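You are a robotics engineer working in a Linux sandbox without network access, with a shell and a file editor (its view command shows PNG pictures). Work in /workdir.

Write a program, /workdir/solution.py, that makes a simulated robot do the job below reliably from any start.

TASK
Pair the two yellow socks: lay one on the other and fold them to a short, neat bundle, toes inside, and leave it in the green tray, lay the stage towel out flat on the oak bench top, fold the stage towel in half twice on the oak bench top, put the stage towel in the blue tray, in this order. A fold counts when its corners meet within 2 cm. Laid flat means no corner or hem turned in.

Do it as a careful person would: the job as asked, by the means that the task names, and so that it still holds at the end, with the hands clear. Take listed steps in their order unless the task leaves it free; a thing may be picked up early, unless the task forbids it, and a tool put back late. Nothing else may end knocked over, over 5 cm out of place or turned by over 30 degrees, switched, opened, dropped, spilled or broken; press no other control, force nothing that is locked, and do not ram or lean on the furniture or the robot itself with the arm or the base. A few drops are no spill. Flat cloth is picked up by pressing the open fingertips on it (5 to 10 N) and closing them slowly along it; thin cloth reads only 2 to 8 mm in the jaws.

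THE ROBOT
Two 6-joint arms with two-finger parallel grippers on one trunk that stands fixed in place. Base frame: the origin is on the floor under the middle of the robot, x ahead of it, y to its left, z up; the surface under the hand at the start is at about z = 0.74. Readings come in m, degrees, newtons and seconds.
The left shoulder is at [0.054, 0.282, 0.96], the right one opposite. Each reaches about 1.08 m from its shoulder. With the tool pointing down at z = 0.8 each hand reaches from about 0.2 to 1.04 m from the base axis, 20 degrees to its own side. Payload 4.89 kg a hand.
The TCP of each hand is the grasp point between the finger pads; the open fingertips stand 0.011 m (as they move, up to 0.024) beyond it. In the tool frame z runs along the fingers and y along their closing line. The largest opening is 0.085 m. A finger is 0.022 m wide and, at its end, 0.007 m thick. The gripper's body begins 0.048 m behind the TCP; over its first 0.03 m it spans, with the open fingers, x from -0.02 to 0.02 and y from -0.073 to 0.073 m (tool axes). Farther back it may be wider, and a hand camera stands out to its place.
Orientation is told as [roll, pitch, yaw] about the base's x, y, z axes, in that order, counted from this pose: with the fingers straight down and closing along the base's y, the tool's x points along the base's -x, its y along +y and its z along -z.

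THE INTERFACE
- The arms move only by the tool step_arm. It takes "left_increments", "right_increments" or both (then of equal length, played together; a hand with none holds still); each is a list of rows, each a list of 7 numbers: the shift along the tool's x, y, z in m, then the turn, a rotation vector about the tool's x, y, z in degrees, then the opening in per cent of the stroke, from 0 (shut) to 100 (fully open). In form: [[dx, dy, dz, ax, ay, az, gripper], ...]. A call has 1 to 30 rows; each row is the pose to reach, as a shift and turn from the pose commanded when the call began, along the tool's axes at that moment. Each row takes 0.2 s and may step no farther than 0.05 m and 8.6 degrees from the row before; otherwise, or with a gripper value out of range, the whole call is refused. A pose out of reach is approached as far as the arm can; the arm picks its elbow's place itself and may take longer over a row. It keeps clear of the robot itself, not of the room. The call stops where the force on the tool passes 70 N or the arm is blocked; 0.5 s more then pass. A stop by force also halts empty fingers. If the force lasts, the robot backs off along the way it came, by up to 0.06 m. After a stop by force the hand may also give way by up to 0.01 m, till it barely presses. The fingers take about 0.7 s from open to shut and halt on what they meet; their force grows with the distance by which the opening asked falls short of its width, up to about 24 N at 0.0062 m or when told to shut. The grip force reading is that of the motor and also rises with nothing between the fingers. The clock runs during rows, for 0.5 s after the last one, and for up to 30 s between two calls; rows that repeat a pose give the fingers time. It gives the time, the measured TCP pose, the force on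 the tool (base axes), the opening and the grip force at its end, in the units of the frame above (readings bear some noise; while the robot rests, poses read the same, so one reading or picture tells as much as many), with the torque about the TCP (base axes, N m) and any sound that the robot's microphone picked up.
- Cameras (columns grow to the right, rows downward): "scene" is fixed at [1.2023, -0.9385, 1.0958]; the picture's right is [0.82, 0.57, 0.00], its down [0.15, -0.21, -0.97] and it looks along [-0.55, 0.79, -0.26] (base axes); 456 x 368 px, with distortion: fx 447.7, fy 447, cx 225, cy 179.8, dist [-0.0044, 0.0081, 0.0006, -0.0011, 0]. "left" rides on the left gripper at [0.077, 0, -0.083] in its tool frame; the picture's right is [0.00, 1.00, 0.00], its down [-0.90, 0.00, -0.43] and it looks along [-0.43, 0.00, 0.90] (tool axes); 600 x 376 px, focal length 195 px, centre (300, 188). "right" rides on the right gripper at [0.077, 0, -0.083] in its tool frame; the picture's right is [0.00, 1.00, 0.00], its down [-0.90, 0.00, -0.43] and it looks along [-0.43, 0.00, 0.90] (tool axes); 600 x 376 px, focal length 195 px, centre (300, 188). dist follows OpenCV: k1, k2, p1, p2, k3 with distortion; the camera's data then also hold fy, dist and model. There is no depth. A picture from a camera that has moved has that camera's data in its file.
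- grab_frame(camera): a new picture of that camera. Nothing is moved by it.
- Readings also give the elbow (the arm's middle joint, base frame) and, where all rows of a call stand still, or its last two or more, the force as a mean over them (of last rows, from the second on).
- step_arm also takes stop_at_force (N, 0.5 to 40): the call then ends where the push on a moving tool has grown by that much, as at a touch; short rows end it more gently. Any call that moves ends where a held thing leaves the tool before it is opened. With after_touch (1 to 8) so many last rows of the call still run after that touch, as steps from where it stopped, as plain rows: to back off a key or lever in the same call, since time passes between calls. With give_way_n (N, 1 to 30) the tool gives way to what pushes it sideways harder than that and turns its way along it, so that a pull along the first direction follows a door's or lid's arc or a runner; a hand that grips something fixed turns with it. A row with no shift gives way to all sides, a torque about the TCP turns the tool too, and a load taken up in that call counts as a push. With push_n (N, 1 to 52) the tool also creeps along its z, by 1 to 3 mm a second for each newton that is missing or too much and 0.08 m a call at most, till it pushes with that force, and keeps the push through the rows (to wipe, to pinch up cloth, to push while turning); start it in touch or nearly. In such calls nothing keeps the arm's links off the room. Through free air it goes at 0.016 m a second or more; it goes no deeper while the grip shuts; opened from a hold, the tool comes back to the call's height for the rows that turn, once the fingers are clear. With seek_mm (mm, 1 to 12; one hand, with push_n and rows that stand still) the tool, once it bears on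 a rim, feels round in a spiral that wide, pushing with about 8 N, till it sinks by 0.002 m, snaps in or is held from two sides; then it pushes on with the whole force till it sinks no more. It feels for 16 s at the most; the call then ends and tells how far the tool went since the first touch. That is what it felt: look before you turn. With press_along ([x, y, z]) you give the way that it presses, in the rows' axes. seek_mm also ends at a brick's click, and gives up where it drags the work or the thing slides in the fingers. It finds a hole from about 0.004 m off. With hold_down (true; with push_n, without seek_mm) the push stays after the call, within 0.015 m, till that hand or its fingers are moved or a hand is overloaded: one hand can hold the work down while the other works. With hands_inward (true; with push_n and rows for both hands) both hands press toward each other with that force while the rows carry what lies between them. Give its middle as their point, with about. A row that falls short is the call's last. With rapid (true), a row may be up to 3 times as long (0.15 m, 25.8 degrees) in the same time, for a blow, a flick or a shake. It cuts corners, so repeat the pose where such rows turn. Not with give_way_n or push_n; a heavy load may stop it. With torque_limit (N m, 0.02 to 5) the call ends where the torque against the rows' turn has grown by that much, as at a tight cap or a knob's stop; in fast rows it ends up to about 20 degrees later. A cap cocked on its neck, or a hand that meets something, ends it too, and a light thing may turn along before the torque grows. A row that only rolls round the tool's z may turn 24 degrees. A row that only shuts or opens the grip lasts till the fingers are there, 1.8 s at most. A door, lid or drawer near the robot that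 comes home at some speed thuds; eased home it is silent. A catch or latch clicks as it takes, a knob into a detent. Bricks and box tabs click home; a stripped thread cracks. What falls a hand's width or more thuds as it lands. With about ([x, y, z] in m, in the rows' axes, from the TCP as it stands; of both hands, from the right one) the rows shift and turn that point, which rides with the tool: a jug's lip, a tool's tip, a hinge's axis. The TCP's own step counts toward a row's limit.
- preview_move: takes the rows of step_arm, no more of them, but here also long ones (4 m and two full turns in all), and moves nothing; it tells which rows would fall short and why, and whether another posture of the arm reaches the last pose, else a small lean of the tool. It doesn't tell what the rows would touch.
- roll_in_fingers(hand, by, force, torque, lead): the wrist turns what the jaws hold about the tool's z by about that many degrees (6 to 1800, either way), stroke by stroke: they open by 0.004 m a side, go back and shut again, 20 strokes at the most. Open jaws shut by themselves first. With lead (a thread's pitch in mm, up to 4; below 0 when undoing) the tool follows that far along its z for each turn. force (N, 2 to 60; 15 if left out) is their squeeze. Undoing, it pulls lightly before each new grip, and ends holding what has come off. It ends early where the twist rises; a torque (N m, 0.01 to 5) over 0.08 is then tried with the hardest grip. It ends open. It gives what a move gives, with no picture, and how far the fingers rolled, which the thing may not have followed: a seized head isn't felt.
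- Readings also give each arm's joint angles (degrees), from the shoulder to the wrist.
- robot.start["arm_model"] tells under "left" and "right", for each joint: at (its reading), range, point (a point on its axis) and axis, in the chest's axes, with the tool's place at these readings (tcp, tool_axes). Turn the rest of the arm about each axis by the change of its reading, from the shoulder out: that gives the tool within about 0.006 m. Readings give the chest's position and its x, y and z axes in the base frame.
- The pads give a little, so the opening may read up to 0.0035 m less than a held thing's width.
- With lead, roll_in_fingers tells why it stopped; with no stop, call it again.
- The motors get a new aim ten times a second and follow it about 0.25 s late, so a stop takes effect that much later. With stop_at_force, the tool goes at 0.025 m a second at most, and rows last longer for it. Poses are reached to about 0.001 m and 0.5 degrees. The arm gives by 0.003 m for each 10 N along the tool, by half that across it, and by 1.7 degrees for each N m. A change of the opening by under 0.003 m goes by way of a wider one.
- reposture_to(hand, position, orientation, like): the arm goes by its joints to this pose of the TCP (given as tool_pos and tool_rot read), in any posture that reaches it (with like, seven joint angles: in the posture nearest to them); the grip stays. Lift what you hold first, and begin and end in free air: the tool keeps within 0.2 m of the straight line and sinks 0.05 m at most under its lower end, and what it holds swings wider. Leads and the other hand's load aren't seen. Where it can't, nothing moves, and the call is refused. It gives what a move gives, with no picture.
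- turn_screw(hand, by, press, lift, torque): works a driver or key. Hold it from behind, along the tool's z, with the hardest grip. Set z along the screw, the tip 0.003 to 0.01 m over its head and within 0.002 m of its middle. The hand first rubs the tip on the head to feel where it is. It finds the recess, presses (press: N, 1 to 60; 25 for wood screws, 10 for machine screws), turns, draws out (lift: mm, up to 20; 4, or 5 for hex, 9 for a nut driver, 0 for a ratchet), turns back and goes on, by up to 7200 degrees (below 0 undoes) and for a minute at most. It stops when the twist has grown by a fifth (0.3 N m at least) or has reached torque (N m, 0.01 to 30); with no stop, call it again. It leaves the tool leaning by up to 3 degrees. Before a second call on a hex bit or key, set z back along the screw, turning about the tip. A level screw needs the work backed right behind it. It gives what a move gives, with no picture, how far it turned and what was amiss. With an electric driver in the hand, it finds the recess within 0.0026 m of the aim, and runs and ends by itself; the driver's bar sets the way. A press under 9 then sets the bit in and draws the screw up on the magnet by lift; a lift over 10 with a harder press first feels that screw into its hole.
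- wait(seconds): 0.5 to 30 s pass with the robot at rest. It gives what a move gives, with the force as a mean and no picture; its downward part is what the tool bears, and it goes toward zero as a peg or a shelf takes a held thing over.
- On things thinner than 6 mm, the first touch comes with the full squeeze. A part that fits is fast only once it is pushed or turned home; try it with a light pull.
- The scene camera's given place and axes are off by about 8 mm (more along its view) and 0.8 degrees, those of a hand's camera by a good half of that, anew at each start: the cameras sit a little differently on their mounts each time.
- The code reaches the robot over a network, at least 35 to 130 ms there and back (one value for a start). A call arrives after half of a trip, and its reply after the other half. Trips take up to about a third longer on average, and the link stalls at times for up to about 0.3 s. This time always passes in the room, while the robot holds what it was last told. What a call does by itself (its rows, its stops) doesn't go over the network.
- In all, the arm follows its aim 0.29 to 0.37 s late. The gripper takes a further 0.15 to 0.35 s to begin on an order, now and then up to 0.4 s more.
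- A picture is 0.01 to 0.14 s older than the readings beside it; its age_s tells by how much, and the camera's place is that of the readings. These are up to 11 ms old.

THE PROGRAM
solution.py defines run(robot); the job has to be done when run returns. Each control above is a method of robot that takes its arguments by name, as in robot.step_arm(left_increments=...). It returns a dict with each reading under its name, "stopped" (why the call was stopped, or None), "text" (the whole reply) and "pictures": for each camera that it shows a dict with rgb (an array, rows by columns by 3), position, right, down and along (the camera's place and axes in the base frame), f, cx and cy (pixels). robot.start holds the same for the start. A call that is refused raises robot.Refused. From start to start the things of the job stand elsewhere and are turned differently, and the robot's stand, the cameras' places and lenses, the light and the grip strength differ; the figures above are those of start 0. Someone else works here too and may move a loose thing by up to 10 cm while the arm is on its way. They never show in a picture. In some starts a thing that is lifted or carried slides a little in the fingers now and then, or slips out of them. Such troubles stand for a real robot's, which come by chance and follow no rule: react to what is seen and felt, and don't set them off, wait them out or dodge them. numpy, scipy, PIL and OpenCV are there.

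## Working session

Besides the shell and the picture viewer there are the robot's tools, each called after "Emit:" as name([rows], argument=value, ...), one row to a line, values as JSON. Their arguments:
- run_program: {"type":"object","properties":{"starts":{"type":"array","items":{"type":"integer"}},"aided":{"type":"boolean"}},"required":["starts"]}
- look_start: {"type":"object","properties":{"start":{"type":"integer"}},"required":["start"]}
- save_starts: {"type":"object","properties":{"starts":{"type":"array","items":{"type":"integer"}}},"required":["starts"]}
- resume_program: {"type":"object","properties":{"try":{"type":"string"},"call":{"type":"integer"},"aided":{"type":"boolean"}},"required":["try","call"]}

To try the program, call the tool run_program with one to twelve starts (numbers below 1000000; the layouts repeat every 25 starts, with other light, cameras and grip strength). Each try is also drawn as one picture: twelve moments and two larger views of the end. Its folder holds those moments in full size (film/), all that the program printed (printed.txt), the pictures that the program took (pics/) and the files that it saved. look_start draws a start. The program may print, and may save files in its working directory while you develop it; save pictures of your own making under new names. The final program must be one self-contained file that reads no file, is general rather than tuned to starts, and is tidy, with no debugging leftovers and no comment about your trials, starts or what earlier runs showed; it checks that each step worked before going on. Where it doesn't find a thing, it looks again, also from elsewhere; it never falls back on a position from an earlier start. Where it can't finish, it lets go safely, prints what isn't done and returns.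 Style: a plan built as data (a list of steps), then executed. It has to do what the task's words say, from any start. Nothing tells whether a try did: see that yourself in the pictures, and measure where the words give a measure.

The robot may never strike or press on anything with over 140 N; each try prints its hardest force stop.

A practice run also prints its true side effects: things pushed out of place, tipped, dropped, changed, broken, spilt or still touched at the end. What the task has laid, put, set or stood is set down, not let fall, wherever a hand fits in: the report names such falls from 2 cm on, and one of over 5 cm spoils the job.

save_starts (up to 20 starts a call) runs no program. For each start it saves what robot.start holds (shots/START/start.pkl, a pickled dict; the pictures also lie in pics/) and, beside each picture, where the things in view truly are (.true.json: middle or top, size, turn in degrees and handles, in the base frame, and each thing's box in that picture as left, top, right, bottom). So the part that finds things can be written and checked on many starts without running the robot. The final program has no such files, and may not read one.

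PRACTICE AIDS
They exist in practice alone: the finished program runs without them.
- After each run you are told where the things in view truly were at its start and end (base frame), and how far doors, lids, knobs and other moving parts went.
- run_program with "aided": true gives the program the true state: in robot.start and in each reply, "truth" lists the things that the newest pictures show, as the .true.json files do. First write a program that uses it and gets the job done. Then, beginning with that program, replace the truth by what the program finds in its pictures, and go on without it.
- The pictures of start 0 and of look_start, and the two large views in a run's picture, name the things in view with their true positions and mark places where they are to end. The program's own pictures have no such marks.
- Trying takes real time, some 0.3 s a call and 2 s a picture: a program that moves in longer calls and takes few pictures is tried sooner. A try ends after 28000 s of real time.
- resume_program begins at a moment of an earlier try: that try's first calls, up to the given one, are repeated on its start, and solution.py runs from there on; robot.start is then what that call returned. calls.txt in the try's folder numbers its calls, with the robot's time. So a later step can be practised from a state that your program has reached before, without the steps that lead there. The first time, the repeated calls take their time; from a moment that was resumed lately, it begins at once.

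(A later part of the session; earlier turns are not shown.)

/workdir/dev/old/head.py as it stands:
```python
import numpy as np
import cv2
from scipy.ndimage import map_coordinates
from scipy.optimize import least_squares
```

```bash
cd /workdir/dev; cat head.py motion.py prim.py
```

```text
"""Pairs two socks into a bundle, lays a towel out flat, folds it twice, and puts both in their trays."""

from collections import namedtuple
from copy import copy
from itertools import product

import cv2
import numpy as np
from scipy.ndimage import map_coordinates
from scipy.optimize import least_squares
from scipy.spatial.transform import Rotation

HANDS = ("left", "right")
ARM_BASE = {"left": np.array([0.06, 0.42]), "right": np.array([0.06, -0.42])}
FULL_GAP = 0.085
BENCH = 0.74
BENCH_X = (0.5, 1.3)
LEFTWARD = {"left": 1, "right": -1}


class Setback(Exception):
    """A move or a grasp did not go as planned."""


# ---------------------------------------------------------------- geometry

def unit(v):
    return np.asarray(v, float) / max(np.linalg.norm(v), 1e-9)


def way(degrees):
    return np.array([np.cos(np.radians(degrees)), np.sin(np.radians(degrees))])


def heading(v):
    return float(np.degrees(np.arctan2(v[1], v[0])))


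def wrap(degrees, period=360.0):
    return (degrees + period / 2) % period - period / 2


def left_of(v):
    return np.array([-v[1], v[0]])


def dist(a, b):
    return float(np.linalg.norm(np.asarray(a) - np.asarray(b)))


class Pose:
    """A hand's pose, told by its fingertips.

    xy is the middle between the tips and z their lowest point. side is the heading of the camera's side of the
    hand, lean a level vector that points where the tips lean (its length in degrees), and gap the opening.
    """

    def __init__(self, xy, z, side=180.0, lean=(0.0, 0.0), gap=0.0):
        self.xy, self.z, self.side = np.array(xy, float), float(z), float(side)
        self.lean, self.gap = np.array(lean, float), float(gap)

    def but(self, **changes):
        return Pose(**{**vars(self), **changes})

    def toward(self, other, t):
        return Pose(**{k: v + (vars(other)[k] - v) * t for k, v in vars(self).items()})

    def axes(self):
        upright = np.column_stack([[*way(self.side), 0], [*way(self.side - 90), 0], [0, 0, -1]])
        return Rotation.from_rotvec([self.lean[1], -self.lean[0], 0], degrees=True).as_matrix() @ upright

    def tcp(self):
        axes = self.axes()
        length = np.sqrt(0.0572 ** 2 - (self.gap / 2 - 0.005) ** 2) * 0.93 - 0.0292
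        corner = 0.011 * abs(axes[2, 0]) + (self.gap / 2 + 0.006) * abs(axes[2, 1])
        return np.array([*self.xy, self.z + corner]) - axes[:, 2] * length

    @staticmethod
    def of(hand, tcp, axes, gap):
        lean = unit(axes[:2, 2]) * np.degrees(np.arccos(np.clip(-axes[2, 2], -1, 1)))
        upright = Rotation.from_rotvec([-lean[1], lean[0], 0], degrees=True).as_matrix() @ axes
        pose = Pose((0, 0), 0, wrist_side(hand, tcp[:2], heading(upright[:, 0])), lean, gap)
        shift = tcp - pose.tcp()
        return pose.but(xy=shift[:2], z=shift[2])


def arm_heading(hand, xy):
    """Heading of the upright plane in which the arm lies when its wrist is over xy."""
    span = np.asarray(xy) - ARM_BASE[hand]
    return heading(span) + (1 if hand == "left" else -1) * np.degrees(np.arcsin(0.134 / np.linalg.norm(span)))


def wrist_side(hand, xy, side):
    """The same heading, counted within the wrist's range of turn."""
    plane = arm_heading(hand, xy)
    return plane + (side - plane) % 360


def overreach(hand, pose):
    """How far the wrist lies beyond the comfortable length of upper arm and forearm."""
    along = pose.axes()[:, 2]
    wrist = pose.tcp() - 0.242 * along
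    plane = way(arm_heading(hand, wrist[:2]))
    link = unit(np.cross(along, [*left_of(plane), 0]))
    joint = wrist - 0.1 * link
    return np.hypot((joint[:2] - ARM_BASE[hand]) @ plane, joint[2] - 0.96) - 0.806


def in_reach(hand, pose, direction=None, most=48.0):
    """The pose, leaning just as much more as the arm needs to get there, up to most degrees in all."""
    if overreach(hand, pose) <= 0:
        return pose
    direction = unit(pose.xy - ARM_BASE[hand]) if direction is None else direction
    already = pose.lean @ direction
    low, high = 0.0, max(0.0, np.sqrt(max(0.0, most ** 2 - pose.lean @ pose.lean + already ** 2)) - already)
    for _ in range(12):
        middle = (low + high) / 2
        if overreach(hand, pose.but(lean=pose.lean + direction * middle)) > 0:
            low = middle
        else:
            high = middle
    return pose.but(lean=pose.lean + direction * high)


# ---------------------------------------------------------------- arms

class Arms:
    """Moves the hands through poses in the base frame and keeps the latest readings."""

    def __init__(self, robot):
        self.robot, self.reading = robot, robot.start
        self.pose, self.doubt = {}, {}
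        for hand in HANDS:
            self.pose[hand] = self.measured(hand, min(FULL_GAP, self.gap(hand)))
            self.doubt[hand] = 0

    def gap(self, hand):
        return self.reading[hand + "_finger_gap"]

    def holds(self, hand):
        return self.pose[hand].gap == 0 and self.gap(hand) > 0.0011

    def force(self, hand):
        return np.array(self.reading.get(hand + "_mean force", self.reading[hand + "_wrist_force"]))

    def measured(self, hand, gap):
        turn = Rotation.from_euler("xyz", self.reading[hand + "_tool_rot"], degrees=True).as_matrix()
        return Pose.of(hand, np.array(self.reading[hand + "_tool_pos"]), turn @ np.diag([-1.0, 1, -1]), gap)

    def rows(self, legs, pace):
        """Cuts legs ({hand: pose}, with an optional pace or count of rows) into rows that step_arm accepts."""
        now = {hand: self.pose[hand] for hand in HANDS if any(hand in leg for leg in legs)}
        rows = []
        for leg in legs:
            goal = {hand: leg.get(hand, now[hand]) for hand in now}
            count = max([leg.get("rows", 1)] + [
                int(np.ceil(dist([*now[h].xy, now[h].z], [*goal[h].xy, goal[h].z]) / leg.get("pace", pace) - 1e-6))
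                for h in now])
            for _ in range(6):
                cut = [{h: in_reach(h, now[h].toward(goal[h], i / count)) for h in now} for i in range(count + 1)]
                excess = max(max(dist(a[h].tcp(), b[h].tcp()) / 0.048,
                                 np.degrees(Rotation.from_matrix(a[h].axes().T @ b[h].axes()).magnitude()) / 8.3)
                             for a, b in zip(cut, cut[1:]) for h in now)
                if excess <= 1:
                    break
                count = int(np.ceil(count * min(excess, 8 if count < 10 else 1.5)))
            else:
                raise Setback("no smooth way to the pose")
            rows += cut[1:]
            now = goal
        return rows

    def increments(self, rows):
        arguments = {}
        for hand in rows[0]:
            origin, axes = self.pose[hand].tcp(), self.pose[hand].axes()
            arguments[hand + "_increments"] = [
                [*map(float, axes.T @ (row[hand].tcp() - origin)),
                 *map(float, Rotation.from_matrix(axes.T @ row[hand].axes()).as_rotvec(degrees=True)),
                 float(np.clip(row[hand].gap / FULL_GAP * 100, 0, 100))] for row in rows]
        return arguments

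    def move(self, *legs, pace=0.045, **options):
        """Goes through the legs; a pace is the fingertips' travel in one row."""
        rows = self.rows(legs, pace)
        while rows:
            count = min(30, self.under_half_turn(rows))
            part, rows = rows[:count], rows[count:]
            self.reading = self.robot.step_arm(**self.increments(part), **options)
            stopped = self.reading["stopped"] or ("out of reach" in self.reading["text"] and "out of reach")
            note(self, part, options)  # dev
            for hand, pose in part[-1].items():
                self.track(hand, pose, stopped, "push_n" in options)
            if stopped and "stop_at_force" in options:
                return
            if stopped:
                raise Setback(stopped)

    def reaches(self, *legs):
        """Whether the arms get through these poses, clear of each other."""
        rows = [{hand: in_reach(hand, pose) for hand, pose in leg.items()} for leg in legs]
        return "short" not in self.robot.preview_move(**self.increments(rows))["text"]

    def under_half_turn(self, rows):
        for i, row in enumerate(rows):
            if any(abs(pose.side - self.pose[hand].side) > 165 for hand, pose in row.items()):
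                return max(i, 1)
        return len(rows)

    def track(self, hand, asked, stopped, pushed):
        """Keeps the commanded pose, from which step_arm counts, also where the robot has changed it."""
        seen = self.measured(hand, asked.gap)
        seen.side = asked.side + wrap(seen.side - asked.side)
        if stopped:
            seen.side = wrist_side(hand, seen.xy, seen.side)
            self.pose[hand], self.doubt[hand] = seen, 3
        elif pushed:
            self.pose[hand], self.doubt[hand] = asked.but(z=seen.z - 0.0003 * self.force(hand)[2]), 2
        elif self.doubt[hand] and np.linalg.norm(self.force(hand)) < 2.5:
            self.pose[hand] = asked.toward(seen, 0.6)
            self.doubt[hand] -= 1
        else:
            self.pose[hand] = asked


# ---------------------------------------------------------------- handling cloth

def hand_skin(pose):
    """Points on the outside of a gripper and its camera."""
    half, axes = pose.gap / 2, pose.axes()
    heights = np.arange(0, 0.125, 0.008)
    steps = [0, 0.035, 0.05, 0.065, 0.085, 0.12]
    wide = np.interp(heights, steps, [half + 0.008, half + 0.014, half + 0.028, max(half + 0.03, 0.055), 0.073, 0.073])
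    deep = np.interp(heights, steps, [0.011, 0.011, 0.014, 0.02, 0.025, 0.04])
    points = [[a * d, b * w, 0.02 - h] for h, w, d in zip(heights, wide, deep)
              for a in (-1, 1) for b in np.linspace(-1, 1, 9)]
    points += [[x, y, -0.068 + 0.45 * max(x - 0.077, 0)] for x in np.arange(0.03, 0.101, 0.007) for y in (-0.022, 0, 0.022)]
    return pose.tcp() + np.array(points) @ axes.T


Bite = namedtuple("Bite", "inset opening roll")


class Grip:
    """A way to take an edge: the inner finger pins the cloth while the outer one scoops the edge up against it.

    out points from the cloth across its edge, flip tells on which side the camera is, and lean is added to
    the bite's own roll.
    """

    def __init__(self, hand, edge, out, bite, flip, lean=(0.0, 0.0)):
        self.hand, self.edge, self.out, self.bite = hand, edge, out, bite
        start = Pose(edge + out * (bite.opening / 2 - bite.inset), BENCH, wrist_side(hand, edge, heading(out) + 90 * flip),
                     lean - out * bite.roll, bite.opening)
        along = left_of(out) * np.sign(left_of(out) @ (edge - ARM_BASE[hand]))
        self.open = in_reach(hand, start, along, 40)
        self.shut = self.open.but(xy=edge + out * (0.15 * bite.opening - bite.inset), gap=0.0)

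    def room(self, boxes):
        return min(box.clearance(hand_skin(pose)) for box in boxes for pose in (self.open, self.shut))


def facing(pose, out):
    """The camera's heading, nearest to the present one, at which the jaws close along out."""
    return pose.side + wrap(heading(out) + 90 - pose.side, 180)


class Workplace:
    """The robot at the bench: what it knows of the boxes there, and its ways to look at and handle cloth."""

    def __init__(self, robot):
        self.robot, self.arms = robot, Arms(robot)
        self.cameras = {hand: Camera() for hand in HANDS}
        self.boxes, self.middle, self.front = {}, 0.0, None
        self.focus, self.sight, self.pair = None, None, None
        self.wary, self.towel_out = True, False

    # looking

    def picture(self, hand):
        return {**self.robot.grab_frame(camera=hand)["pictures"][hand], "gap": self.arms.gap(hand)}

    def parked(self, hand):
        return Pose((0.55, self.middle + 0.42 * LEFTWARD[hand]), 1.05, 180)

    def rise(self):
        if min(pose.z for pose in self.arms.pose.values()) < 0.85:
            return [{hand: pose.but(z=max(pose.z, 0.86)) for hand, pose in self.arms.pose.items()}]
        return []

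    def stand_back(self):
        self.arms.move(*self.rise(), {hand: self.parked(hand) for hand in HANDS})

    def go_over(self, hand, spot, height, side=180.0, gap=0.0):
        """Brings a hand's camera to that height over the spot, and the other hand out of the way."""
        other = HANDS[hand == "left"]
        pose = Pose(np.array(spot) - way(side) * (0.077 - 0.16 * height), BENCH + height - 0.1, side, gap=gap)
        for back in np.arange(0, 0.2, 0.01):
            viewpoint = pose.but(xy=pose.xy - unit(pose.xy - ARM_BASE[hand]) * back)
            if np.radians(np.linalg.norm(in_reach(hand, viewpoint).lean)) * (height - 0.1) <= back:
                break
        self.arms.move(*self.rise(), {hand: viewpoint, other: self.parked(other)}, {"rows": 1})
        if any(self.arms.holds(h) for h in HANDS):
            raise Setback("cloth has clung to the fingers")

    def view(self, hand, spot, reach, z):
        ahead = np.clip([spot[0] - reach, spot[0] + reach], self.front - 0.025, self.front + 0.53)
        return TopView(self.picture(hand), self.cameras[hand], (ahead, (spot[1] - reach, spot[1] + reach)), z)

    def cloth_in(self, top, kind):
        """Where socks, the towel on the bench or the towel in its basket show in a view."""
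        if kind == "socks":
            return top.coloured("sock")
        if kind == "heap":
            within = copy(top)
            within.seen = top.seen & (self.boxes["basket"].outside(top.grid) < -0.008)
            return towel_in(within, "grey")[0]
        top.hide(self.boxes["basket"])
        return towel_in(top, "oak")[0]

    def expect(self, spot, height, z=BENCH + 0.003, lengthwise=False):
        """Notes where the next look should begin."""
        self.focus, self.sight = (np.array(spot, float), height, z, lengthwise), None

    def find(self, kind, least):
        """A view that shows the cloth whole, and the cloth in it; it looks from elsewhere as long as needed."""
        if self.sight and self.sight[0] is self.arms.reading:
            return self.sight[1:]
        spot, height, z, lengthwise = self.focus
        elsewhere = [(0.8, self.middle + y) for y in (0.0, -0.35, 0.3)] if kind != "heap" else [spot + (0, 0.1)]
        best = None
        for _ in range(4):
            hand = "left" if spot[1] > 0.0 or kind == "heap" else "right"
            self.go_over(hand, spot, height, 180 - 90 * LEFTWARD[hand] * lengthwise)
            top = self.view(hand, spot, 0.36, z)
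            cloth = self.cloth_in(top, kind)
            parts = [part for part in parts_of(cloth) if top.area(part) > least]
            if not parts and (best or not elsewhere):
                break
            if not parts:
                spot, height = np.array(elsewhere.pop(0)), 0.52
                continue
            cloth = np.any(parts[:2 if kind == "socks" else 1], axis=0)
            log("find", kind, spot, height, "area", top.area(cloth), "cut", top.cut_off(cloth))  # dev
            if best is None or top.area(cloth) > best[0].area(best[1]):
                best = top, cloth
            if top.cut_off(cloth) < 0.12 or height > 0.5:
                break
            spot, height = top.grid[cloth].mean(axis=0), height + 0.08
        if best is None:
            raise Setback(f"no {kind} in sight")
        self.focus, self.sight = (best[0].grid[best[1]].mean(axis=0), height, z, lengthwise), (self.arms.reading, *best)
        return best

    def confirm(self, grip, kind, top, cloth):
        """Makes sure, from right above, that the cloth still lies where it was seen."""
        if not self.wary:
            return
        close = self.view(grip.hand, grip.edge, 0.08, top.z)
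        differs = self.cloth_in(close, kind) != (top.at(cloth, close.grid) > 0.5)
        both = close.seen & (top.at(top.seen, close.grid) > 0.99) & (np.linalg.norm(close.grid - grip.edge, axis=-1) < 0.065)
        log("confirm", (differs & both).sum() / max(both.sum(), 1), close.area(both))  # dev
        if (differs & both).sum() > 0.2 * both.sum():
            raise Setback("the cloth has been moved")

    # handling

    def fits(self, grip):
        return overreach(grip.hand, grip.open) < 0.002 and grip.room(self.boxes.values()) > 0.004

    def best(self, grips, side):
        """Of the grips that fit, the one with the most room, the least lean and the camera nearest to that side."""
        def cost(grip):
            return (np.linalg.norm(grip.open.lean + grip.out * grip.bite.roll) + 0.3 * abs(grip.open.side - side)
                    - 2 * grip.bite.roll - 1500 * min(grip.room(self.boxes.values()), 0.014))

        return min(filter(self.fits, grips), key=cost, default=None)

    def hover(self, *grips, z=0.86):
        goal = {hand: self.parked(hand) for hand in HANDS} | {grip.hand: grip.open.but(z=z) for grip in grips}
        self.arms.move(*self.rise(), goal, {"rows": 1})

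    def pinch(self, grips, floor, least, force=7.0):
        """Presses the open fingertips down, closes them slowly, and checks that each holds at least so much."""
        def each(pose, z):
            return {grip.hand: getattr(grip, pose).but(z=z) for grip in grips}

        arms, z = self.arms, floor + 0.003
        arms.move(each("open", floor + 0.03), {**each("open", z), "pace": 0.014})
        if max(arms.force(grip.hand)[2] for grip in grips) > 16:
            raise Setback("the fingers met something above the cloth")
        wiggle = {hand: pose.but(side=pose.side + 1) for hand, pose in each("shut", z).items()}
        arms.move({**each("open", z), "rows": 3}, {**each("shut", z), "rows": 6}, wiggle, each("shut", z), push_n=force)
        arms.move({**each("shut", z + 0.012), "rows": 2})
        if min(arms.gap(grip.hand) for grip in grips) < least:
            raise Setback("the pinch missed")

    def eased(self, hands):
        """The poses in which these hands, which must still hold the cloth, no longer press on it."""
        arms = self.arms
        if not all(arms.holds(hand) for hand in hands):
            raise Setback("the cloth has slipped out")
        return {h: arms.pose[h].but(z=arms.pose[h].z + 0.00045 * max(arms.force(h)[2] - 1.5, 0)) for h in hands}

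    def release(self, outs, opening, sweep, rise=0.002):
        """Opens the jaws a little and strokes the held edge down flat, outward, without pressing on it."""
        arms, start = self.arms, self.eased(outs)

        def each(along, up, gap=opening):
            return {h: pose.but(xy=pose.xy + outs[h] * along, z=pose.z + up, gap=gap) for h, pose in start.items()}

        arms.move({**each(opening / 2 - 0.002, 0), "rows": 3}, {"rows": 1}, {**each(sweep, rise), "rows": 3},
                  {**each(sweep + 0.004, rise + 0.012, opening + 0.026), "rows": 3}, {"rows": 2}, each(sweep + 0.005, 0.07, opening + 0.026))

    def unpinch(self, outs, opening):
        """Draws the outer finger away, so that the held edge drops flat while the inner finger stays where it is."""
        loose = {h: pose.but(gap=self.arms.gap(h) + 0.007) for h, pose in self.eased(outs).items()}
        wide = {h: pose.but(xy=pose.xy + outs[h] * (opening - pose.gap) / 2, gap=opening) for h, pose in loose.items()}
        self.arms.move(loose, {"rows": 2})
        self.arms.move({**wide, "rows": 5}, {"rows": 2}, {h: pose.but(z=pose.z + 0.07) for h, pose in wide.items()}, pace=0.025)

    def slide(self, hand, pose, shift):
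        """Gathers a handful of rumpled cloth and slides it along."""
        arms, other = self.arms, HANDS[hand == "left"]
        arms.move(*self.rise(), {hand: pose.but(z=0.88), other: self.parked(other)}, {hand: pose.but(z=pose.z + 0.04)})
        arms.move({hand: pose.but(z=pose.z + 0.003)}, pace=0.005, stop_at_force=5.0)
        shut = arms.pose[hand].but(z=arms.pose[hand].z + 0.003, gap=0.0)
        arms.move({hand: shut, "rows": 6}, {"rows": 2})
        there = shut.but(xy=shut.xy + shift, z=shut.z + 0.008)
        arms.move({hand: shut.but(z=there.z)}, {hand: there}, {"rows": 1}, {hand: there.but(gap=0.06), "rows": 3}, {"rows": 3},
                  {hand: there.but(z=0.88, gap=0.06), "pace": 0.04}, pace=0.015)

    def nudge(self, spot, shift, floor):
        """Slides flat cloth along under a shut fingertip."""
        hand = min(HANDS, key=lambda h: dist(spot, ARM_BASE[h]))
        other, pose = HANDS[hand == "left"], Pose(spot, floor + 0.003, wrist_side(hand, spot, 180))
        pose = max((pose.but(side=side) for side in (180, 135, 225, 90, 270)), key=lambda p: min(0.015, *(
            box.clearance(hand_skin(in_reach(hand, p.but(xy=p.xy + s)))) for box in self.boxes.values() for s in (0, shift))))
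        self.arms.move(*self.rise(), {hand: pose.but(z=0.86), other: self.parked(other)}, {hand: pose.but(z=floor + 0.03)},
                       {hand: pose, "pace": 0.014})
        self.arms.move({hand: pose, "rows": 3}, {hand: pose.but(xy=spot + shift)}, {"rows": 1}, pace=0.01, push_n=4.0)

    def press(self, start, end, layers):
        """Dabs along a crease, which has the cloth on its left, so that it keeps its fold."""
        along, legs = unit(end - start), []
        for spot in np.linspace(start + along * 0.014, end - along * 0.014, round(dist(start, end) / 0.027)):
            above = Pose(spot + left_of(along) * 0.007, BENCH + 0.045, 225 + wrap(heading(along) - 225, 180))
            legs += [{"right": above}, {"right": above.but(z=BENCH + 0.001 + 0.0015 * layers), "pace": 0.015},
                     {"rows": 2}, {"right": above, "pace": 0.03}]
        self.arms.move(*self.rise(), {"left": self.parked("left"), "right": legs[0]["right"].but(z=0.86)}, *legs)
        self.expect(self.focus[0], 0.33, BENCH + 0.003 * layers)

    def let_go(self):
        """Sets down whatever the hands hold, and lifts them clear."""
        arms = self.arms
        held = {hand: arms.pose[hand] for hand in HANDS if arms.holds(hand)}
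        if any(pose.z > BENCH + 0.05 for pose in held.values()):
            shift = (0.85, self.middle) - np.mean([pose.xy for pose in held.values()], axis=0)
            high = max(pose.z for pose in held.values()) + 0.03
            arms.move({h: p.but(xy=p.xy + shift - (0.25, 0), z=high) for h, p in held.items()}
                      | {h: self.parked(h) for h in HANDS if h not in held},
                      {h: p.but(xy=p.xy + shift, z=BENCH + 0.02) for h, p in held.items()})
        opened = {hand: pose.but(gap=max(pose.gap, 0.03)) for hand, pose in arms.pose.items()}
        arms.move({**opened, "rows": 4}, {hand: pose.but(z=max(pose.z, 0.86)) for hand, pose in opened.items()})
```

```bash
cd /workdir/dev; sed -n 255,345p job.py; echo ------; cat x7.py; echo -----; cat xp.py; echo ----; cat xs.py | head -60; cat ev.py
```

```text
    return band[band[:, 0].argmax()]


def fold_heels(place):
    """Folds the heel end over the toes, first drawing the pair within reach of the hand that serves the tray."""
    top, cloth, own = see_pair(place)
    pair, end = place.pair, far_end(own, 0.015)
    draw = min(np.arange(0, 0.13, 0.02), key=lambda d: max(dist(pair.point((0.09 + d, 0)), ARM_BASE["right"]), 0.96))
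    hand = min(HANDS, key=lambda h: max(dist(pair.point((u + draw, 0)), ARM_BASE[h]) for u in (0.0, end[0])))
    grip = place.best((Grip(hand, pair.point(end), pair.way(20), Bite(0.04, 0.06, roll), flip)
                       for roll, flip in product((12, 6), (1, -1))), 180)
    if not grip:
        raise Setback("no way to take the heels")
    place.hover(grip)
    place.confirm(grip, "socks", top, cloth)
    place.pinch([grip], BENCH + 0.004, 0.0055 if place.wary else 0.0011)
    held = place.arms.pose[hand]
    if draw:
        place.arms.move({hand: held.but(xy=held.xy + pair.way(0) * (draw + 0.005))}, pace=0.02)
    place.expect(pair.point((0.08 + draw, 0)), 0.28, BENCH + 0.015)
    turn_over(place, hand, Pose(pair.point((0.04 + draw, 0)), BENCH + 0.028, facing(held, pair.way(175))), pair.way(175), 0.028)


def socks_bundled(place):
    length, width = np.ptp(see_pair(place)[2], axis=0)
    return GOOD if length < 0.16 and width < 0.15 else BAD


def stow_bundle(place):
    """Takes the bundle by its closed end and lays it in the green tray."""
    top, cloth, own = see_pair(place)
    pair = place.pair
    end = far_end(own, np.mean(own[own[:, 0] > own[:, 0].max() - 0.03, 1]))
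    grip = place.best((Grip("right", pair.point(end), pair.way(0), Bite(0.045, 0.065, roll), flip)
                       for roll, flip in product((12, 6), (1, -1))), 180)
    if not grip:
        raise Setback("no way to take the bundle")
    place.hover(grip)
    place.confirm(grip, "socks", top, cloth)
    place.pinch([grip], BENCH + 0.004, 0.005, 9.0)
    stow(place, grip, end[0], "green", np.sign(grip.out[1]), 0.026)


def bundle_stowed(place):
    top, cloth = place.find("socks", 0.003)
    outline = top.outline(cloth)
    log("bundle", 2 * Box(outline, 0).half, place.boxes["green"].outside(outline).max())  # dev
    return GOOD if lies_in(place.boxes["green"], outline) else BAD


# ---------------------------------------------------------------- the towel

HEM_BITE = Bite(0.028, 0.04, 6)
HALF_LENGTH = TOWEL_LENGTH / 2
Hold = namedtuple("Hold", "beside bite side lean short", defaults=(0.0, 0.0))


def see_sheet(place):
    sheet = Sheet(*place.find("towel", 0.012))
    log("sheet", sheet.corners, "sides", sheet.sides, "size", sheet.size, "blunt", sheet.bluntness, "area", sheet.area)  # dev
    return sheet


def short_edge(place, kind, floor):
    """A view of the towel, and the open corners at the ends of a short edge: for the left hand and for the right."""
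    basket = place.boxes["basket"]
    for offset, height in (((-0.01, -0.05), 0.42), ((0.04, 0.0), 0.48), ((0.02, -0.12), 0.4)):
        place.expect((basket.centre if kind == "heap" else np.array([0.81, place.middle])) + offset, height, floor)
        top, cloth = place.find(kind, 0.012)
        corners = find_corners(top, cloth, towel_in(top, "oak")[1])
        log("corners", [(c.xy, c.score, c.mirror, heading(c.long)) for c in corners])  # dev
        pairs = [(a, b) for a, b in product(corners, corners)
                 if a.mirror < b.mirror and 0.2 < dist(a.xy, b.xy) < 0.32 and -30 < heading(a.xy - b.xy) < 140
                 and min(a.short @ unit(b.xy - a.xy), b.short @ unit(a.xy - b.xy)) > 0.7]
        if pairs:
            return top, cloth, max(pairs, key=lambda pair: pair[0].score + pair[1].score)
    raise Setback("no two corners of the towel lie open")


def corner_grip(place, hand, corner, skews, nods):
    """A grip on the long edge beside a corner that clears the boxes, or None."""
    for skew in skews:
        grip = place.best((Grip(hand, corner.xy + corner.long * 0.014, way(heading(-corner.short) + skew), bite,
                                LEFTWARD[hand], -corner.long * nod)
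                           for bite, nod in product((HEM_BITE, Bite(0.028, 0.037, 3)), nods)), 90)
        if grip:
            log("grip", hand, grip.room(place.boxes.values()), grip.open.lean, grip.bite, skew)  # dev
            return grip
    return None


------

def film(place, t):
    snap(place, "scene", "s_" + t)

def by_crease(place, bite, shift=0.0, sink=0.0):
    arms = place.arms
    top, cloth = place.find("towel", 0.012)
    sheet, heart = Sheet(top, cloth), top.grid[cloth].mean(axis=0)
    own = (sheet.outline - heart) @ sheet.axes.T
    edge = sheet.outline[np.where(np.abs(own[:, 0] - shift) < 0.003, -own[:, 1], -1).argmax()]
    grip = Grip("right", edge, -sheet.axes[1], bite, -1); log(grip.open.side, grip.open.lean)
    tray = place.boxes["blue"]
    place.hover(grip)
    place.pinch([grip], BENCH + 0.002, 0.003)
    film(place, "0")
    length = 0.15; start = grip.shut
    hang, high = length - bite.inset, BENCH + length + 0.03
    inward = tray.axes[0]
    turn = wrap(heading(inward) - heading(grip.out))
    lifts = ((0.27, BENCH + 0.02 + 0.5 * hang), (0.5, BENCH + 0.02 + 0.87 * hang), (0.7, high))
    arms.move(*[{"right": start.but(xy=start.xy - grip.out * hang * back, z=z, lean=start.lean * k), "pace": 0.02} for (back, z), k in zip(lifts, (.7, .3, 0))])
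    film(place, "1"); place.picture("right")
    wall, end = tray.point(-1, 0), tray.centre + inward * (length / 2 - 0.008 - bite.inset)
    pose = Pose(wall - inward * 0.04, high, start.side + turn)
    arms.move({"right": pose}, {"rows": 2}, pace=0.03)
    film(place, "2")
    path = ((wall - inward * 0.03, BENCH + 0.025 + hang), (wall + inward * 0.28 * hang, tray.top + 0.6 * hang),
            (end - inward * 0.22 * hang, tray.top + 0.02), (end, BENCH + 0.024))
    for i, (xy, z) in enumerate(path):
        arms.move({"right": pose.but(xy=xy, z=z), "pace": 0.02})
        if i: film(place, "p%d" % i)
    place.unpinch({"right": inward}, bite.inset + 0.015)
    place.expect(tray.centre, 0.28, BENCH + 0.019); place.find("towel", 0.012); film(place, "9")

def main(robot):
    place = known(robot); tag("stow_towel")
    place.expect((0.71, place.middle + 0.04), 0.33, BENCH + 0.012)
    experiment(place)

def by_hems(place, bite, shift=0.0, path=None, swing=None):
    arms = place.arms
    top, cloth = place.find("towel", 0.012)
    sheet, heart = Sheet(top, cloth), top.grid[cloth].mean(axis=0)
    grip = Grip("right", sheet.far_edge(heart + sheet.axes[1] * shift), sheet.axes[0], bite, -1); log(grip.open.side, grip.open.lean)
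    tray = place.boxes["blue"]
    place.hover(grip)
    place.pinch([grip], BENCH + 0.002, 0.003)
    film(place, "0")
    peel(place, [grip]); film(place, "1")
    inward, wall = -tray.axes[1], tray.point(0, 1) + tray.axes[0] * shift
    first, last, lean = heading(grip.out), heading(inward), grip.shut.lean @ left_of(grip.out)
    def held(xy, height, turn, back):
        return {"right": Pose(xy, BENCH + height, grip.shut.side + turn - first, way(turn + 90) * lean * (turn - last) / (first - last) - way(turn) * back)}
    r = 0.147 - bite.inset
    pivots = np.linspace(grip.shut.xy - grip.out * (r + .005), (wall[0], heart[1] - 0.07), 7)
    arms.move(*[held(pivot + way(turn) * r, 0.055, turn, 15) for pivot, turn in zip(pivots, np.linspace(first, last, 7))], pace=0.02)
    film(place, "2")
    end = tray.half[1] + HALF_LENGTH / 2 - grip.bite.inset
    path = path or ((-0.04, 0.075, 30), (0.03, 0.1, 30), (0.09, 0.135, 30), (0.14, 0.135, 30), (end - 0.03, 0.075, 25), (end, 0.024, 10))
    for i, (depth, height, back) in enumerate(path):
        arms.move(held(wall + inward * depth, height, last, back), pace=0.02)
        if i in (1, 3, 4): film(place, "p%d" % i)
    place.unpinch({"right": inward}, grip.bite.inset + 0.012)
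    place.expect(tray.centre, 0.28, BENCH + 0.019); place.find("towel", 0.012); film(place, "9")

def closeups(place, centre):
    for hand, dy in (("right", 0.0),):
        place.go_over("right", centre + (-0.07, 0.1), 0.17); place.picture("right")

def by_crease2(place, bite, carry, shift=0.0, path=None, high=0.155):
    arms = place.arms
    top, cloth = place.find("towel", 0.012)
    sheet, heart = Sheet(top, cloth), top.grid[cloth].mean(axis=0)
    own = (sheet.outline - heart) @ sheet.axes.T
    edge = sheet.outline[np.where(np.abs(own[:, 0] - shift) < 0.003, -own[:, 1], -1).argmax()]
    grip = Grip("right", edge, -sheet.axes[1], bite, -1); log(grip.open.side, grip.open.lean)
    tray = place.boxes["blue"]
    place.hover(grip)
    place.pinch([grip], BENCH + 0.002, 0.003)
    film(place, "0")
    first, inward = heading(grip.out), tray.axes[0]
    last = heading(inward)
    def held(xy, height, turn, back):
        return {"right": Pose(xy, BENCH + height, grip.shut.side + turn - first, -way(turn) * back)}
    arms.move(*[held(grip.shut.xy - grip.out * b, z, first, carry) for b, z in ((0.01, 0.05), (0.03, 0.1), (0.045, high))], pace=0.02)
    film(place, "1")
    wall, end = tray.point(-1, 0), tray.half[0] + 0.083 - bite.inset
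    arms.move(*[held(np.array(p), high, t, carry) for p, t in zip(np.linspace(arms.pose["right"].xy, wall, 7), np.linspace(first, last, 7))], {"rows": 2}, pace=0.03)
    film(place, "2")
    path = path or ((0.0, 0.12, carry), (0.05, 0.085, carry), (end - 0.03, 0.06, 30), (end, 0.02, 12))
    for i, (depth, height, back) in enumerate(path):
        arms.move(held(wall + inward * depth, height, last, back), pace=0.02)
        if i: film(place, "p%d" % i)
    place.unpinch({"right": inward}, bite.inset + 0.01)
    place.expect(tray.centre, 0.28, BENCH + 0.019); place.find("towel", 0.012); film(place, "9")

def spin(place, turn, force=4.0, goal=None):
    arms = place.arms
    top, cloth = place.find("towel", 0.012)
    sheet, heart = Sheet(top, cloth), top.grid[cloth].mean(axis=0)
    side = heading(sheet.axes[0]) + (90 if turn > 0 else 270)
    p = Pose(heart, BENCH + 0.016, side, gap=0.085)
    arms.move({"right": p.but(z=0.86), "left": place.parked("left")}, {"right": p.but(z=0.79)}, {"right": p, "pace": 0.012})
    there = p.but(side=side + turn - heading(sheet.axes[0]), xy=heart if goal is None else goal)
    arms.move({"right": p, "rows": 4}, {"right": there, "rows": 20}, {"rows": 2}, push_n=force)
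    film(place, "spun")
    arms.move({"right": there.but(z=0.86)})
    place.expect(there.xy, 0.3, BENCH + 0.012)

def by_end(place, bite, shift=0.0, path=None):
    arms = place.arms
    top, cloth = place.find("towel", 0.012)
    sheet, heart = Sheet(top, cloth), top.grid[cloth].mean(axis=0)
    own = (sheet.outline - heart) @ sheet.axes.T
    edge = sheet.outline[np.where(np.abs(own[:, 0] - shift) < 0.003, -own[:, 1], -1).argmax()]
    grip = Grip("right", edge, -sheet.axes[1], bite, -1); log(grip.open.side, grip.open.lean)
    tray = place.boxes["blue"]
    place.hover(grip)
    place.pinch([grip], BENCH + 0.002, 0.003)
    film(place, "0")
    peel(place, [grip]); film(place, "1")
    inward, wall = -tray.axes[1], tray.point(0, 1) + tray.axes[0] * shift
    first, last = heading(grip.out), heading(inward)
    def held(xy, height, turn, back):
        return {"right": Pose(xy, BENCH + height, grip.shut.side + turn - first, - way(turn) * back)}
    end = tray.half[1] + HALF_LENGTH / 2 - grip.bite.inset
    path = path or ((-0.04, 0.075, 30), (0.03, 0.1, 30), (0.09, 0.135, 30), (0.14, 0.135, 30), (end - 0.03, 0.075, 25), (end, 0.024, 10))
    for i, (depth, height, back) in enumerate(path):
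        arms.move(held(wall + inward * depth, height, last, back), pace=0.02)
        if i in (1, 3, 4): film(place, "p%d" % i)
    place.unpinch({"right": inward}, grip.bite.inset + 0.017)
    place.expect(tray.centre, 0.28, BENCH + 0.019); place.find("towel", 0.012); film(place, "9")
-----

def experiment(place):
    spin(place, 90)
    by_end(place, Bite(0.04, 0.055, 14))
----

KNOWN = {150: ({'basket': [[0.837, 0.405], [0.472, 0.336], -3.27], 'blue': [[0.708, -0.434], [0.225, 0.285], 0.0], 'green': [[0.939, -0.36], [0.166, 0.198], 2.862]}, 0.553, {'left': ([0.0010313440155325416, -0.0003661467201978074, -0.000589478156190191], [5.506958961486816, 5.262057304382324, 4.853156089782715]), 'right': ([0.002369560844845252, -0.0023208468348654464, -0.007090946012978678], [5.1356048583984375, 4.93513822555542, 4.616893291473389])}), 151: ({'blue': [[0.697, -0.422], [0.226, 0.283], -3.814], 'green': [[0.934, -0.425], [0.165, 0.197], -3.18], 'basket': [[0.842, 0.332], [0.471, 0.336], 1.364]}, 0.553, {'left': ([0.00732625359167585, 0.002654503536109458, -0.0021071159880806816], [5.267056465148926, 5.010944843292236, 4.6231842041015625]), 'right': ([0.007163858623506406, -0.0029791409566822906, -0.003126444140846536], [5.357786178588867, 5.062835693359375, 4.686822414398193])}), 153: ({'blue': [[0.693, -0.439], [0.226, 0.284], -3.18], 'green': [[0.943, -0.372], [0.167, 0.196], 4.399], 'basket': [[0.84, 0.383], [0.465, 0.336], 0.0]}, 0.556, {'left': ([0.0020925409777759816, 0.003906456043492217, 0.0037214772232657635], [5.353100776672363, 5.069278717041016, 4.627429008483887]), 'right': ([0.001552914792543097, 0.001647959135040759, -0.0032397904354723272], [5.186365604400635, 4.881584644317627, 4.481062889099121])}), 154: ({'basket': [[0.847, 0.373], [0.472, 0.336], -1.364], 'blue':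 [[0.697, -0.424], [0.227, 0.285], 2.386], 'green': [[0.917, -0.421], [0.162, 0.192], 0.0]}, 0.553, {'left': ([0.00022627209744500762, 1.4010164716120687e-17, -0.0003222663206034807], [5.371417999267578, 5.143787384033203, 4.724781036376953]), 'right': ([-0.0020537734411065537, 0.0013903236538910784, 0.0043561821212668135], [5.225752353668213, 4.929110527038574, 4.479165077209473])}), 157: ({'blue': [[0.691, -0.544], [0.228, 0.286], 4.086], 'green': [[0.928, -0.516], [0.165, 0.195], 0.0], 'basket': [[0.818, 0.221], [0.462, 0.336], 0.0]}, 0.553, {'left': ([0.005108811316477608, 0.004314204000436889, -0.0006405561241946756], [5.146423816680908, 4.85145902633667, 4.4259209632873535]), 'right': ([-0.0030261433815733994, 0.0016537888171087565, -0.005878076674489467], [5.057114124298096, 4.786470890045166, 4.4107489585876465])}), 158: ({'blue': [[0.689, -0.328], [0.222, 0.282], 0.0], 'green': [[0.932, -0.302], [0.167, 0.198], -3.367], 'basket': [[0.812, 0.457], [0.468, 0.339], 3.013]}, 0.554, {'left': ([-0.0018255712827762562, 0.0031028519352546795, 0.005439059349845993], [5.20451545715332, 4.956951141357422, 4.501747131347656]), 'right': ([0.0021535256218870092, 0.004609967105999708, -0.004104346337327448], [5.145106315612793, 4.89312744140625, 4.475142002105713])}), 163: ({'basket': [[0.849, 0.459], [0.465, 0.339], 0.0], 'blue': [[0.698, -0.361], [0.222, 0.282], 0.0], 'green': [[0.928, -0.312], [0.167, 0.199], 6.911]}, 0.554, {'left': ([-0.0010546337907949808, -0.0024211855761529246, 0.005418391477613185], [5.168604373931885, 4.8996806144714355, 4.449338436126709]), 'right': ([-0.00014967026692067826, -0.0008000089836728271, -0.0002859110935419702], [5.119739055633545, 4.85936164855957, 4.4781951904296875])}), 165: ({'blue': [[0.698, -0.611], [0.229, 0.285], 2.862], 'green':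 [[0.935, -0.522], [0.166, 0.199], -8.13], 'basket': [[0.827, 0.238], [0.47, 0.34], -6.71]}, 0.552, {'left': ([0.0018029848373258565, 0.00961220789370063, -0.0024400555027845818], [5.409462928771973, 5.152444839477539, 4.733124732971191]), 'right': ([-0.004074112390731192, 0.002791817510094577, 0.008653436019508126], [5.173065185546875, 4.906994819641113, 4.499000072479248])}), 169: ({'basket': [[0.851, 0.402], [0.468, 0.333], 0.0], 'blue': [[0.688, -0.418], [0.225, 0.282], 0.0], 'green': [[0.937, -0.374], [0.166, 0.198], -4.085]}, 0.553, {'left': ([0.0065205384139330625, -0.002457675406014348, -0.004148222065568942], [5.202719211578369, 4.960379123687744, 4.532929420471191]), 'right': ([-0.003106202610234146, 0.0015704561086317813, 0.0006275945757925648], [5.157686233520508, 4.898888111114502, 4.5066938400268555])}), 170: ({'blue': [[0.704, -0.496], [0.222, 0.282], 0.0], 'green': [[0.935, -0.436], [0.162, 0.192], 0.0], 'basket': [[0.848, 0.327], [0.472, 0.336], 1.909]}, 0.555, {'left': ([0.006992342735779389, 0.004933180453608521, -0.004404835194155561], [5.33258056640625, 5.064427852630615, 4.6594648361206055]), 'right': ([0.0019588322145597395, -0.0013405416840699337, 0.004472613631850405], [4.984555244445801, 4.688004016876221, 4.285331726074219])}), 171: ({'blue': [[0.695, -0.419], [0.222, 0.279], 0.0], 'green': [[0.939, -0.397], [0.165, 0.197], 3.366], 'basket': [[0.813, 0.349], [0.469, 0.338], -5.194]}, 0.553, {'left': ([-0.0019879592486420324, -0.004290957276063366, -0.001161286799123579], [5.334195137023926, 5.064713478088379, 4.615147590637207]), 'right': ([-0.005462033822668526, -0.0006906431560452322, 0.0035138351198156295], [5.186580657958984, 4.89463472366333, 4.462094306945801])}), 174: ({'blue': [[0.708, -0.413], [0.228, 0.286], -1.79], 'green': [[0.929,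 -0.368], [0.162, 0.195], 0.0], 'basket': [[0.809, 0.404], [0.472, 0.341], 1.364]}, 0.556, {'left': ([0.0, 0.0, 0.0], [5.276494979858398, 4.988865375518799, 4.54542350769043]), 'right': ([0.0, 0.0, 0.0], [4.922327041625977, 4.673095226287842, 4.261861801147461])})}
def known(robot):
    place = Workplace(robot); boxes, place.front, cams = KNOWN[start_no()]
    for n, (c, s, a) in boxes.items():
        A = np.array([way(a), way(a + 90)])
        place.boxes[n] = Box([c + (np.array(s) / 2 * q) @ A for q in ((1, 1), (1, -1), (-1, -1), (-1, 1))], BOXES[n][2])
    for h, (s, o) in cams.items(): place.cameras[h].shift, place.cameras[h].oak = np.array(s), np.array(o)
    place.middle = np.mean(free_strip(place))
    for h in HANDS:
        if place.arms.pose[h].gap < 0.002: place.arms.pose[h].gap = 0.0
    return place
# ev.py run... : scene crops and last top view of a stow experiment
exec(open('/workdir/dev/ld.py').read())
ims=[];L=[]
for r in sys.argv[1:]:
    row=[]
    for f in files(r+'/v*scene*'):
        p=pickle.load(open(f,'rb')); q=things=[t for t in p['truth'] if t['name']=='stage towel']
        P=np.array(q[0]['centre'] if q else [.7,-.4,.76]); d=P-np.array(p['position']); z=d@np.array(p['along'])
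        cx,cy=int(p['cx']+p['f']*(d@np.array(p['right']))/z),int(p['cy']+p['f']*(d@np.array(p['down']))/z); h=int(p['f']*.17/z)
        im=cv2.copyMakeBorder(np.ascontiguousarray(p['rgb'][...,::-1]),h,h,h,h,0)[cy:cy+2*h,cx:cx+2*h]
        row.append(cv2.resize(im,(300,300),interpolation=cv2.INTER_CUBIC)); L.append(lab(f))
    f=files(r+':right')[0]; p,c=get(f); ctr=np.array(p['focus'][0])
    t=TopView(p,c,[(ctr[0]-.15,ctr[0]+.15),(ctr[1]-.15,ctr[1]+.15)],.758,.001); im=pic(t)[::-1,::-1][:300,:300]
    row.append(np.ascontiguousarray(np.clip(255*(im/np.percentile(im,99.5))**1.7,0,255).astype(np.uint8))); L.append(lab(f))
    ims+=row
show(ims,4,'a',L,False)
```

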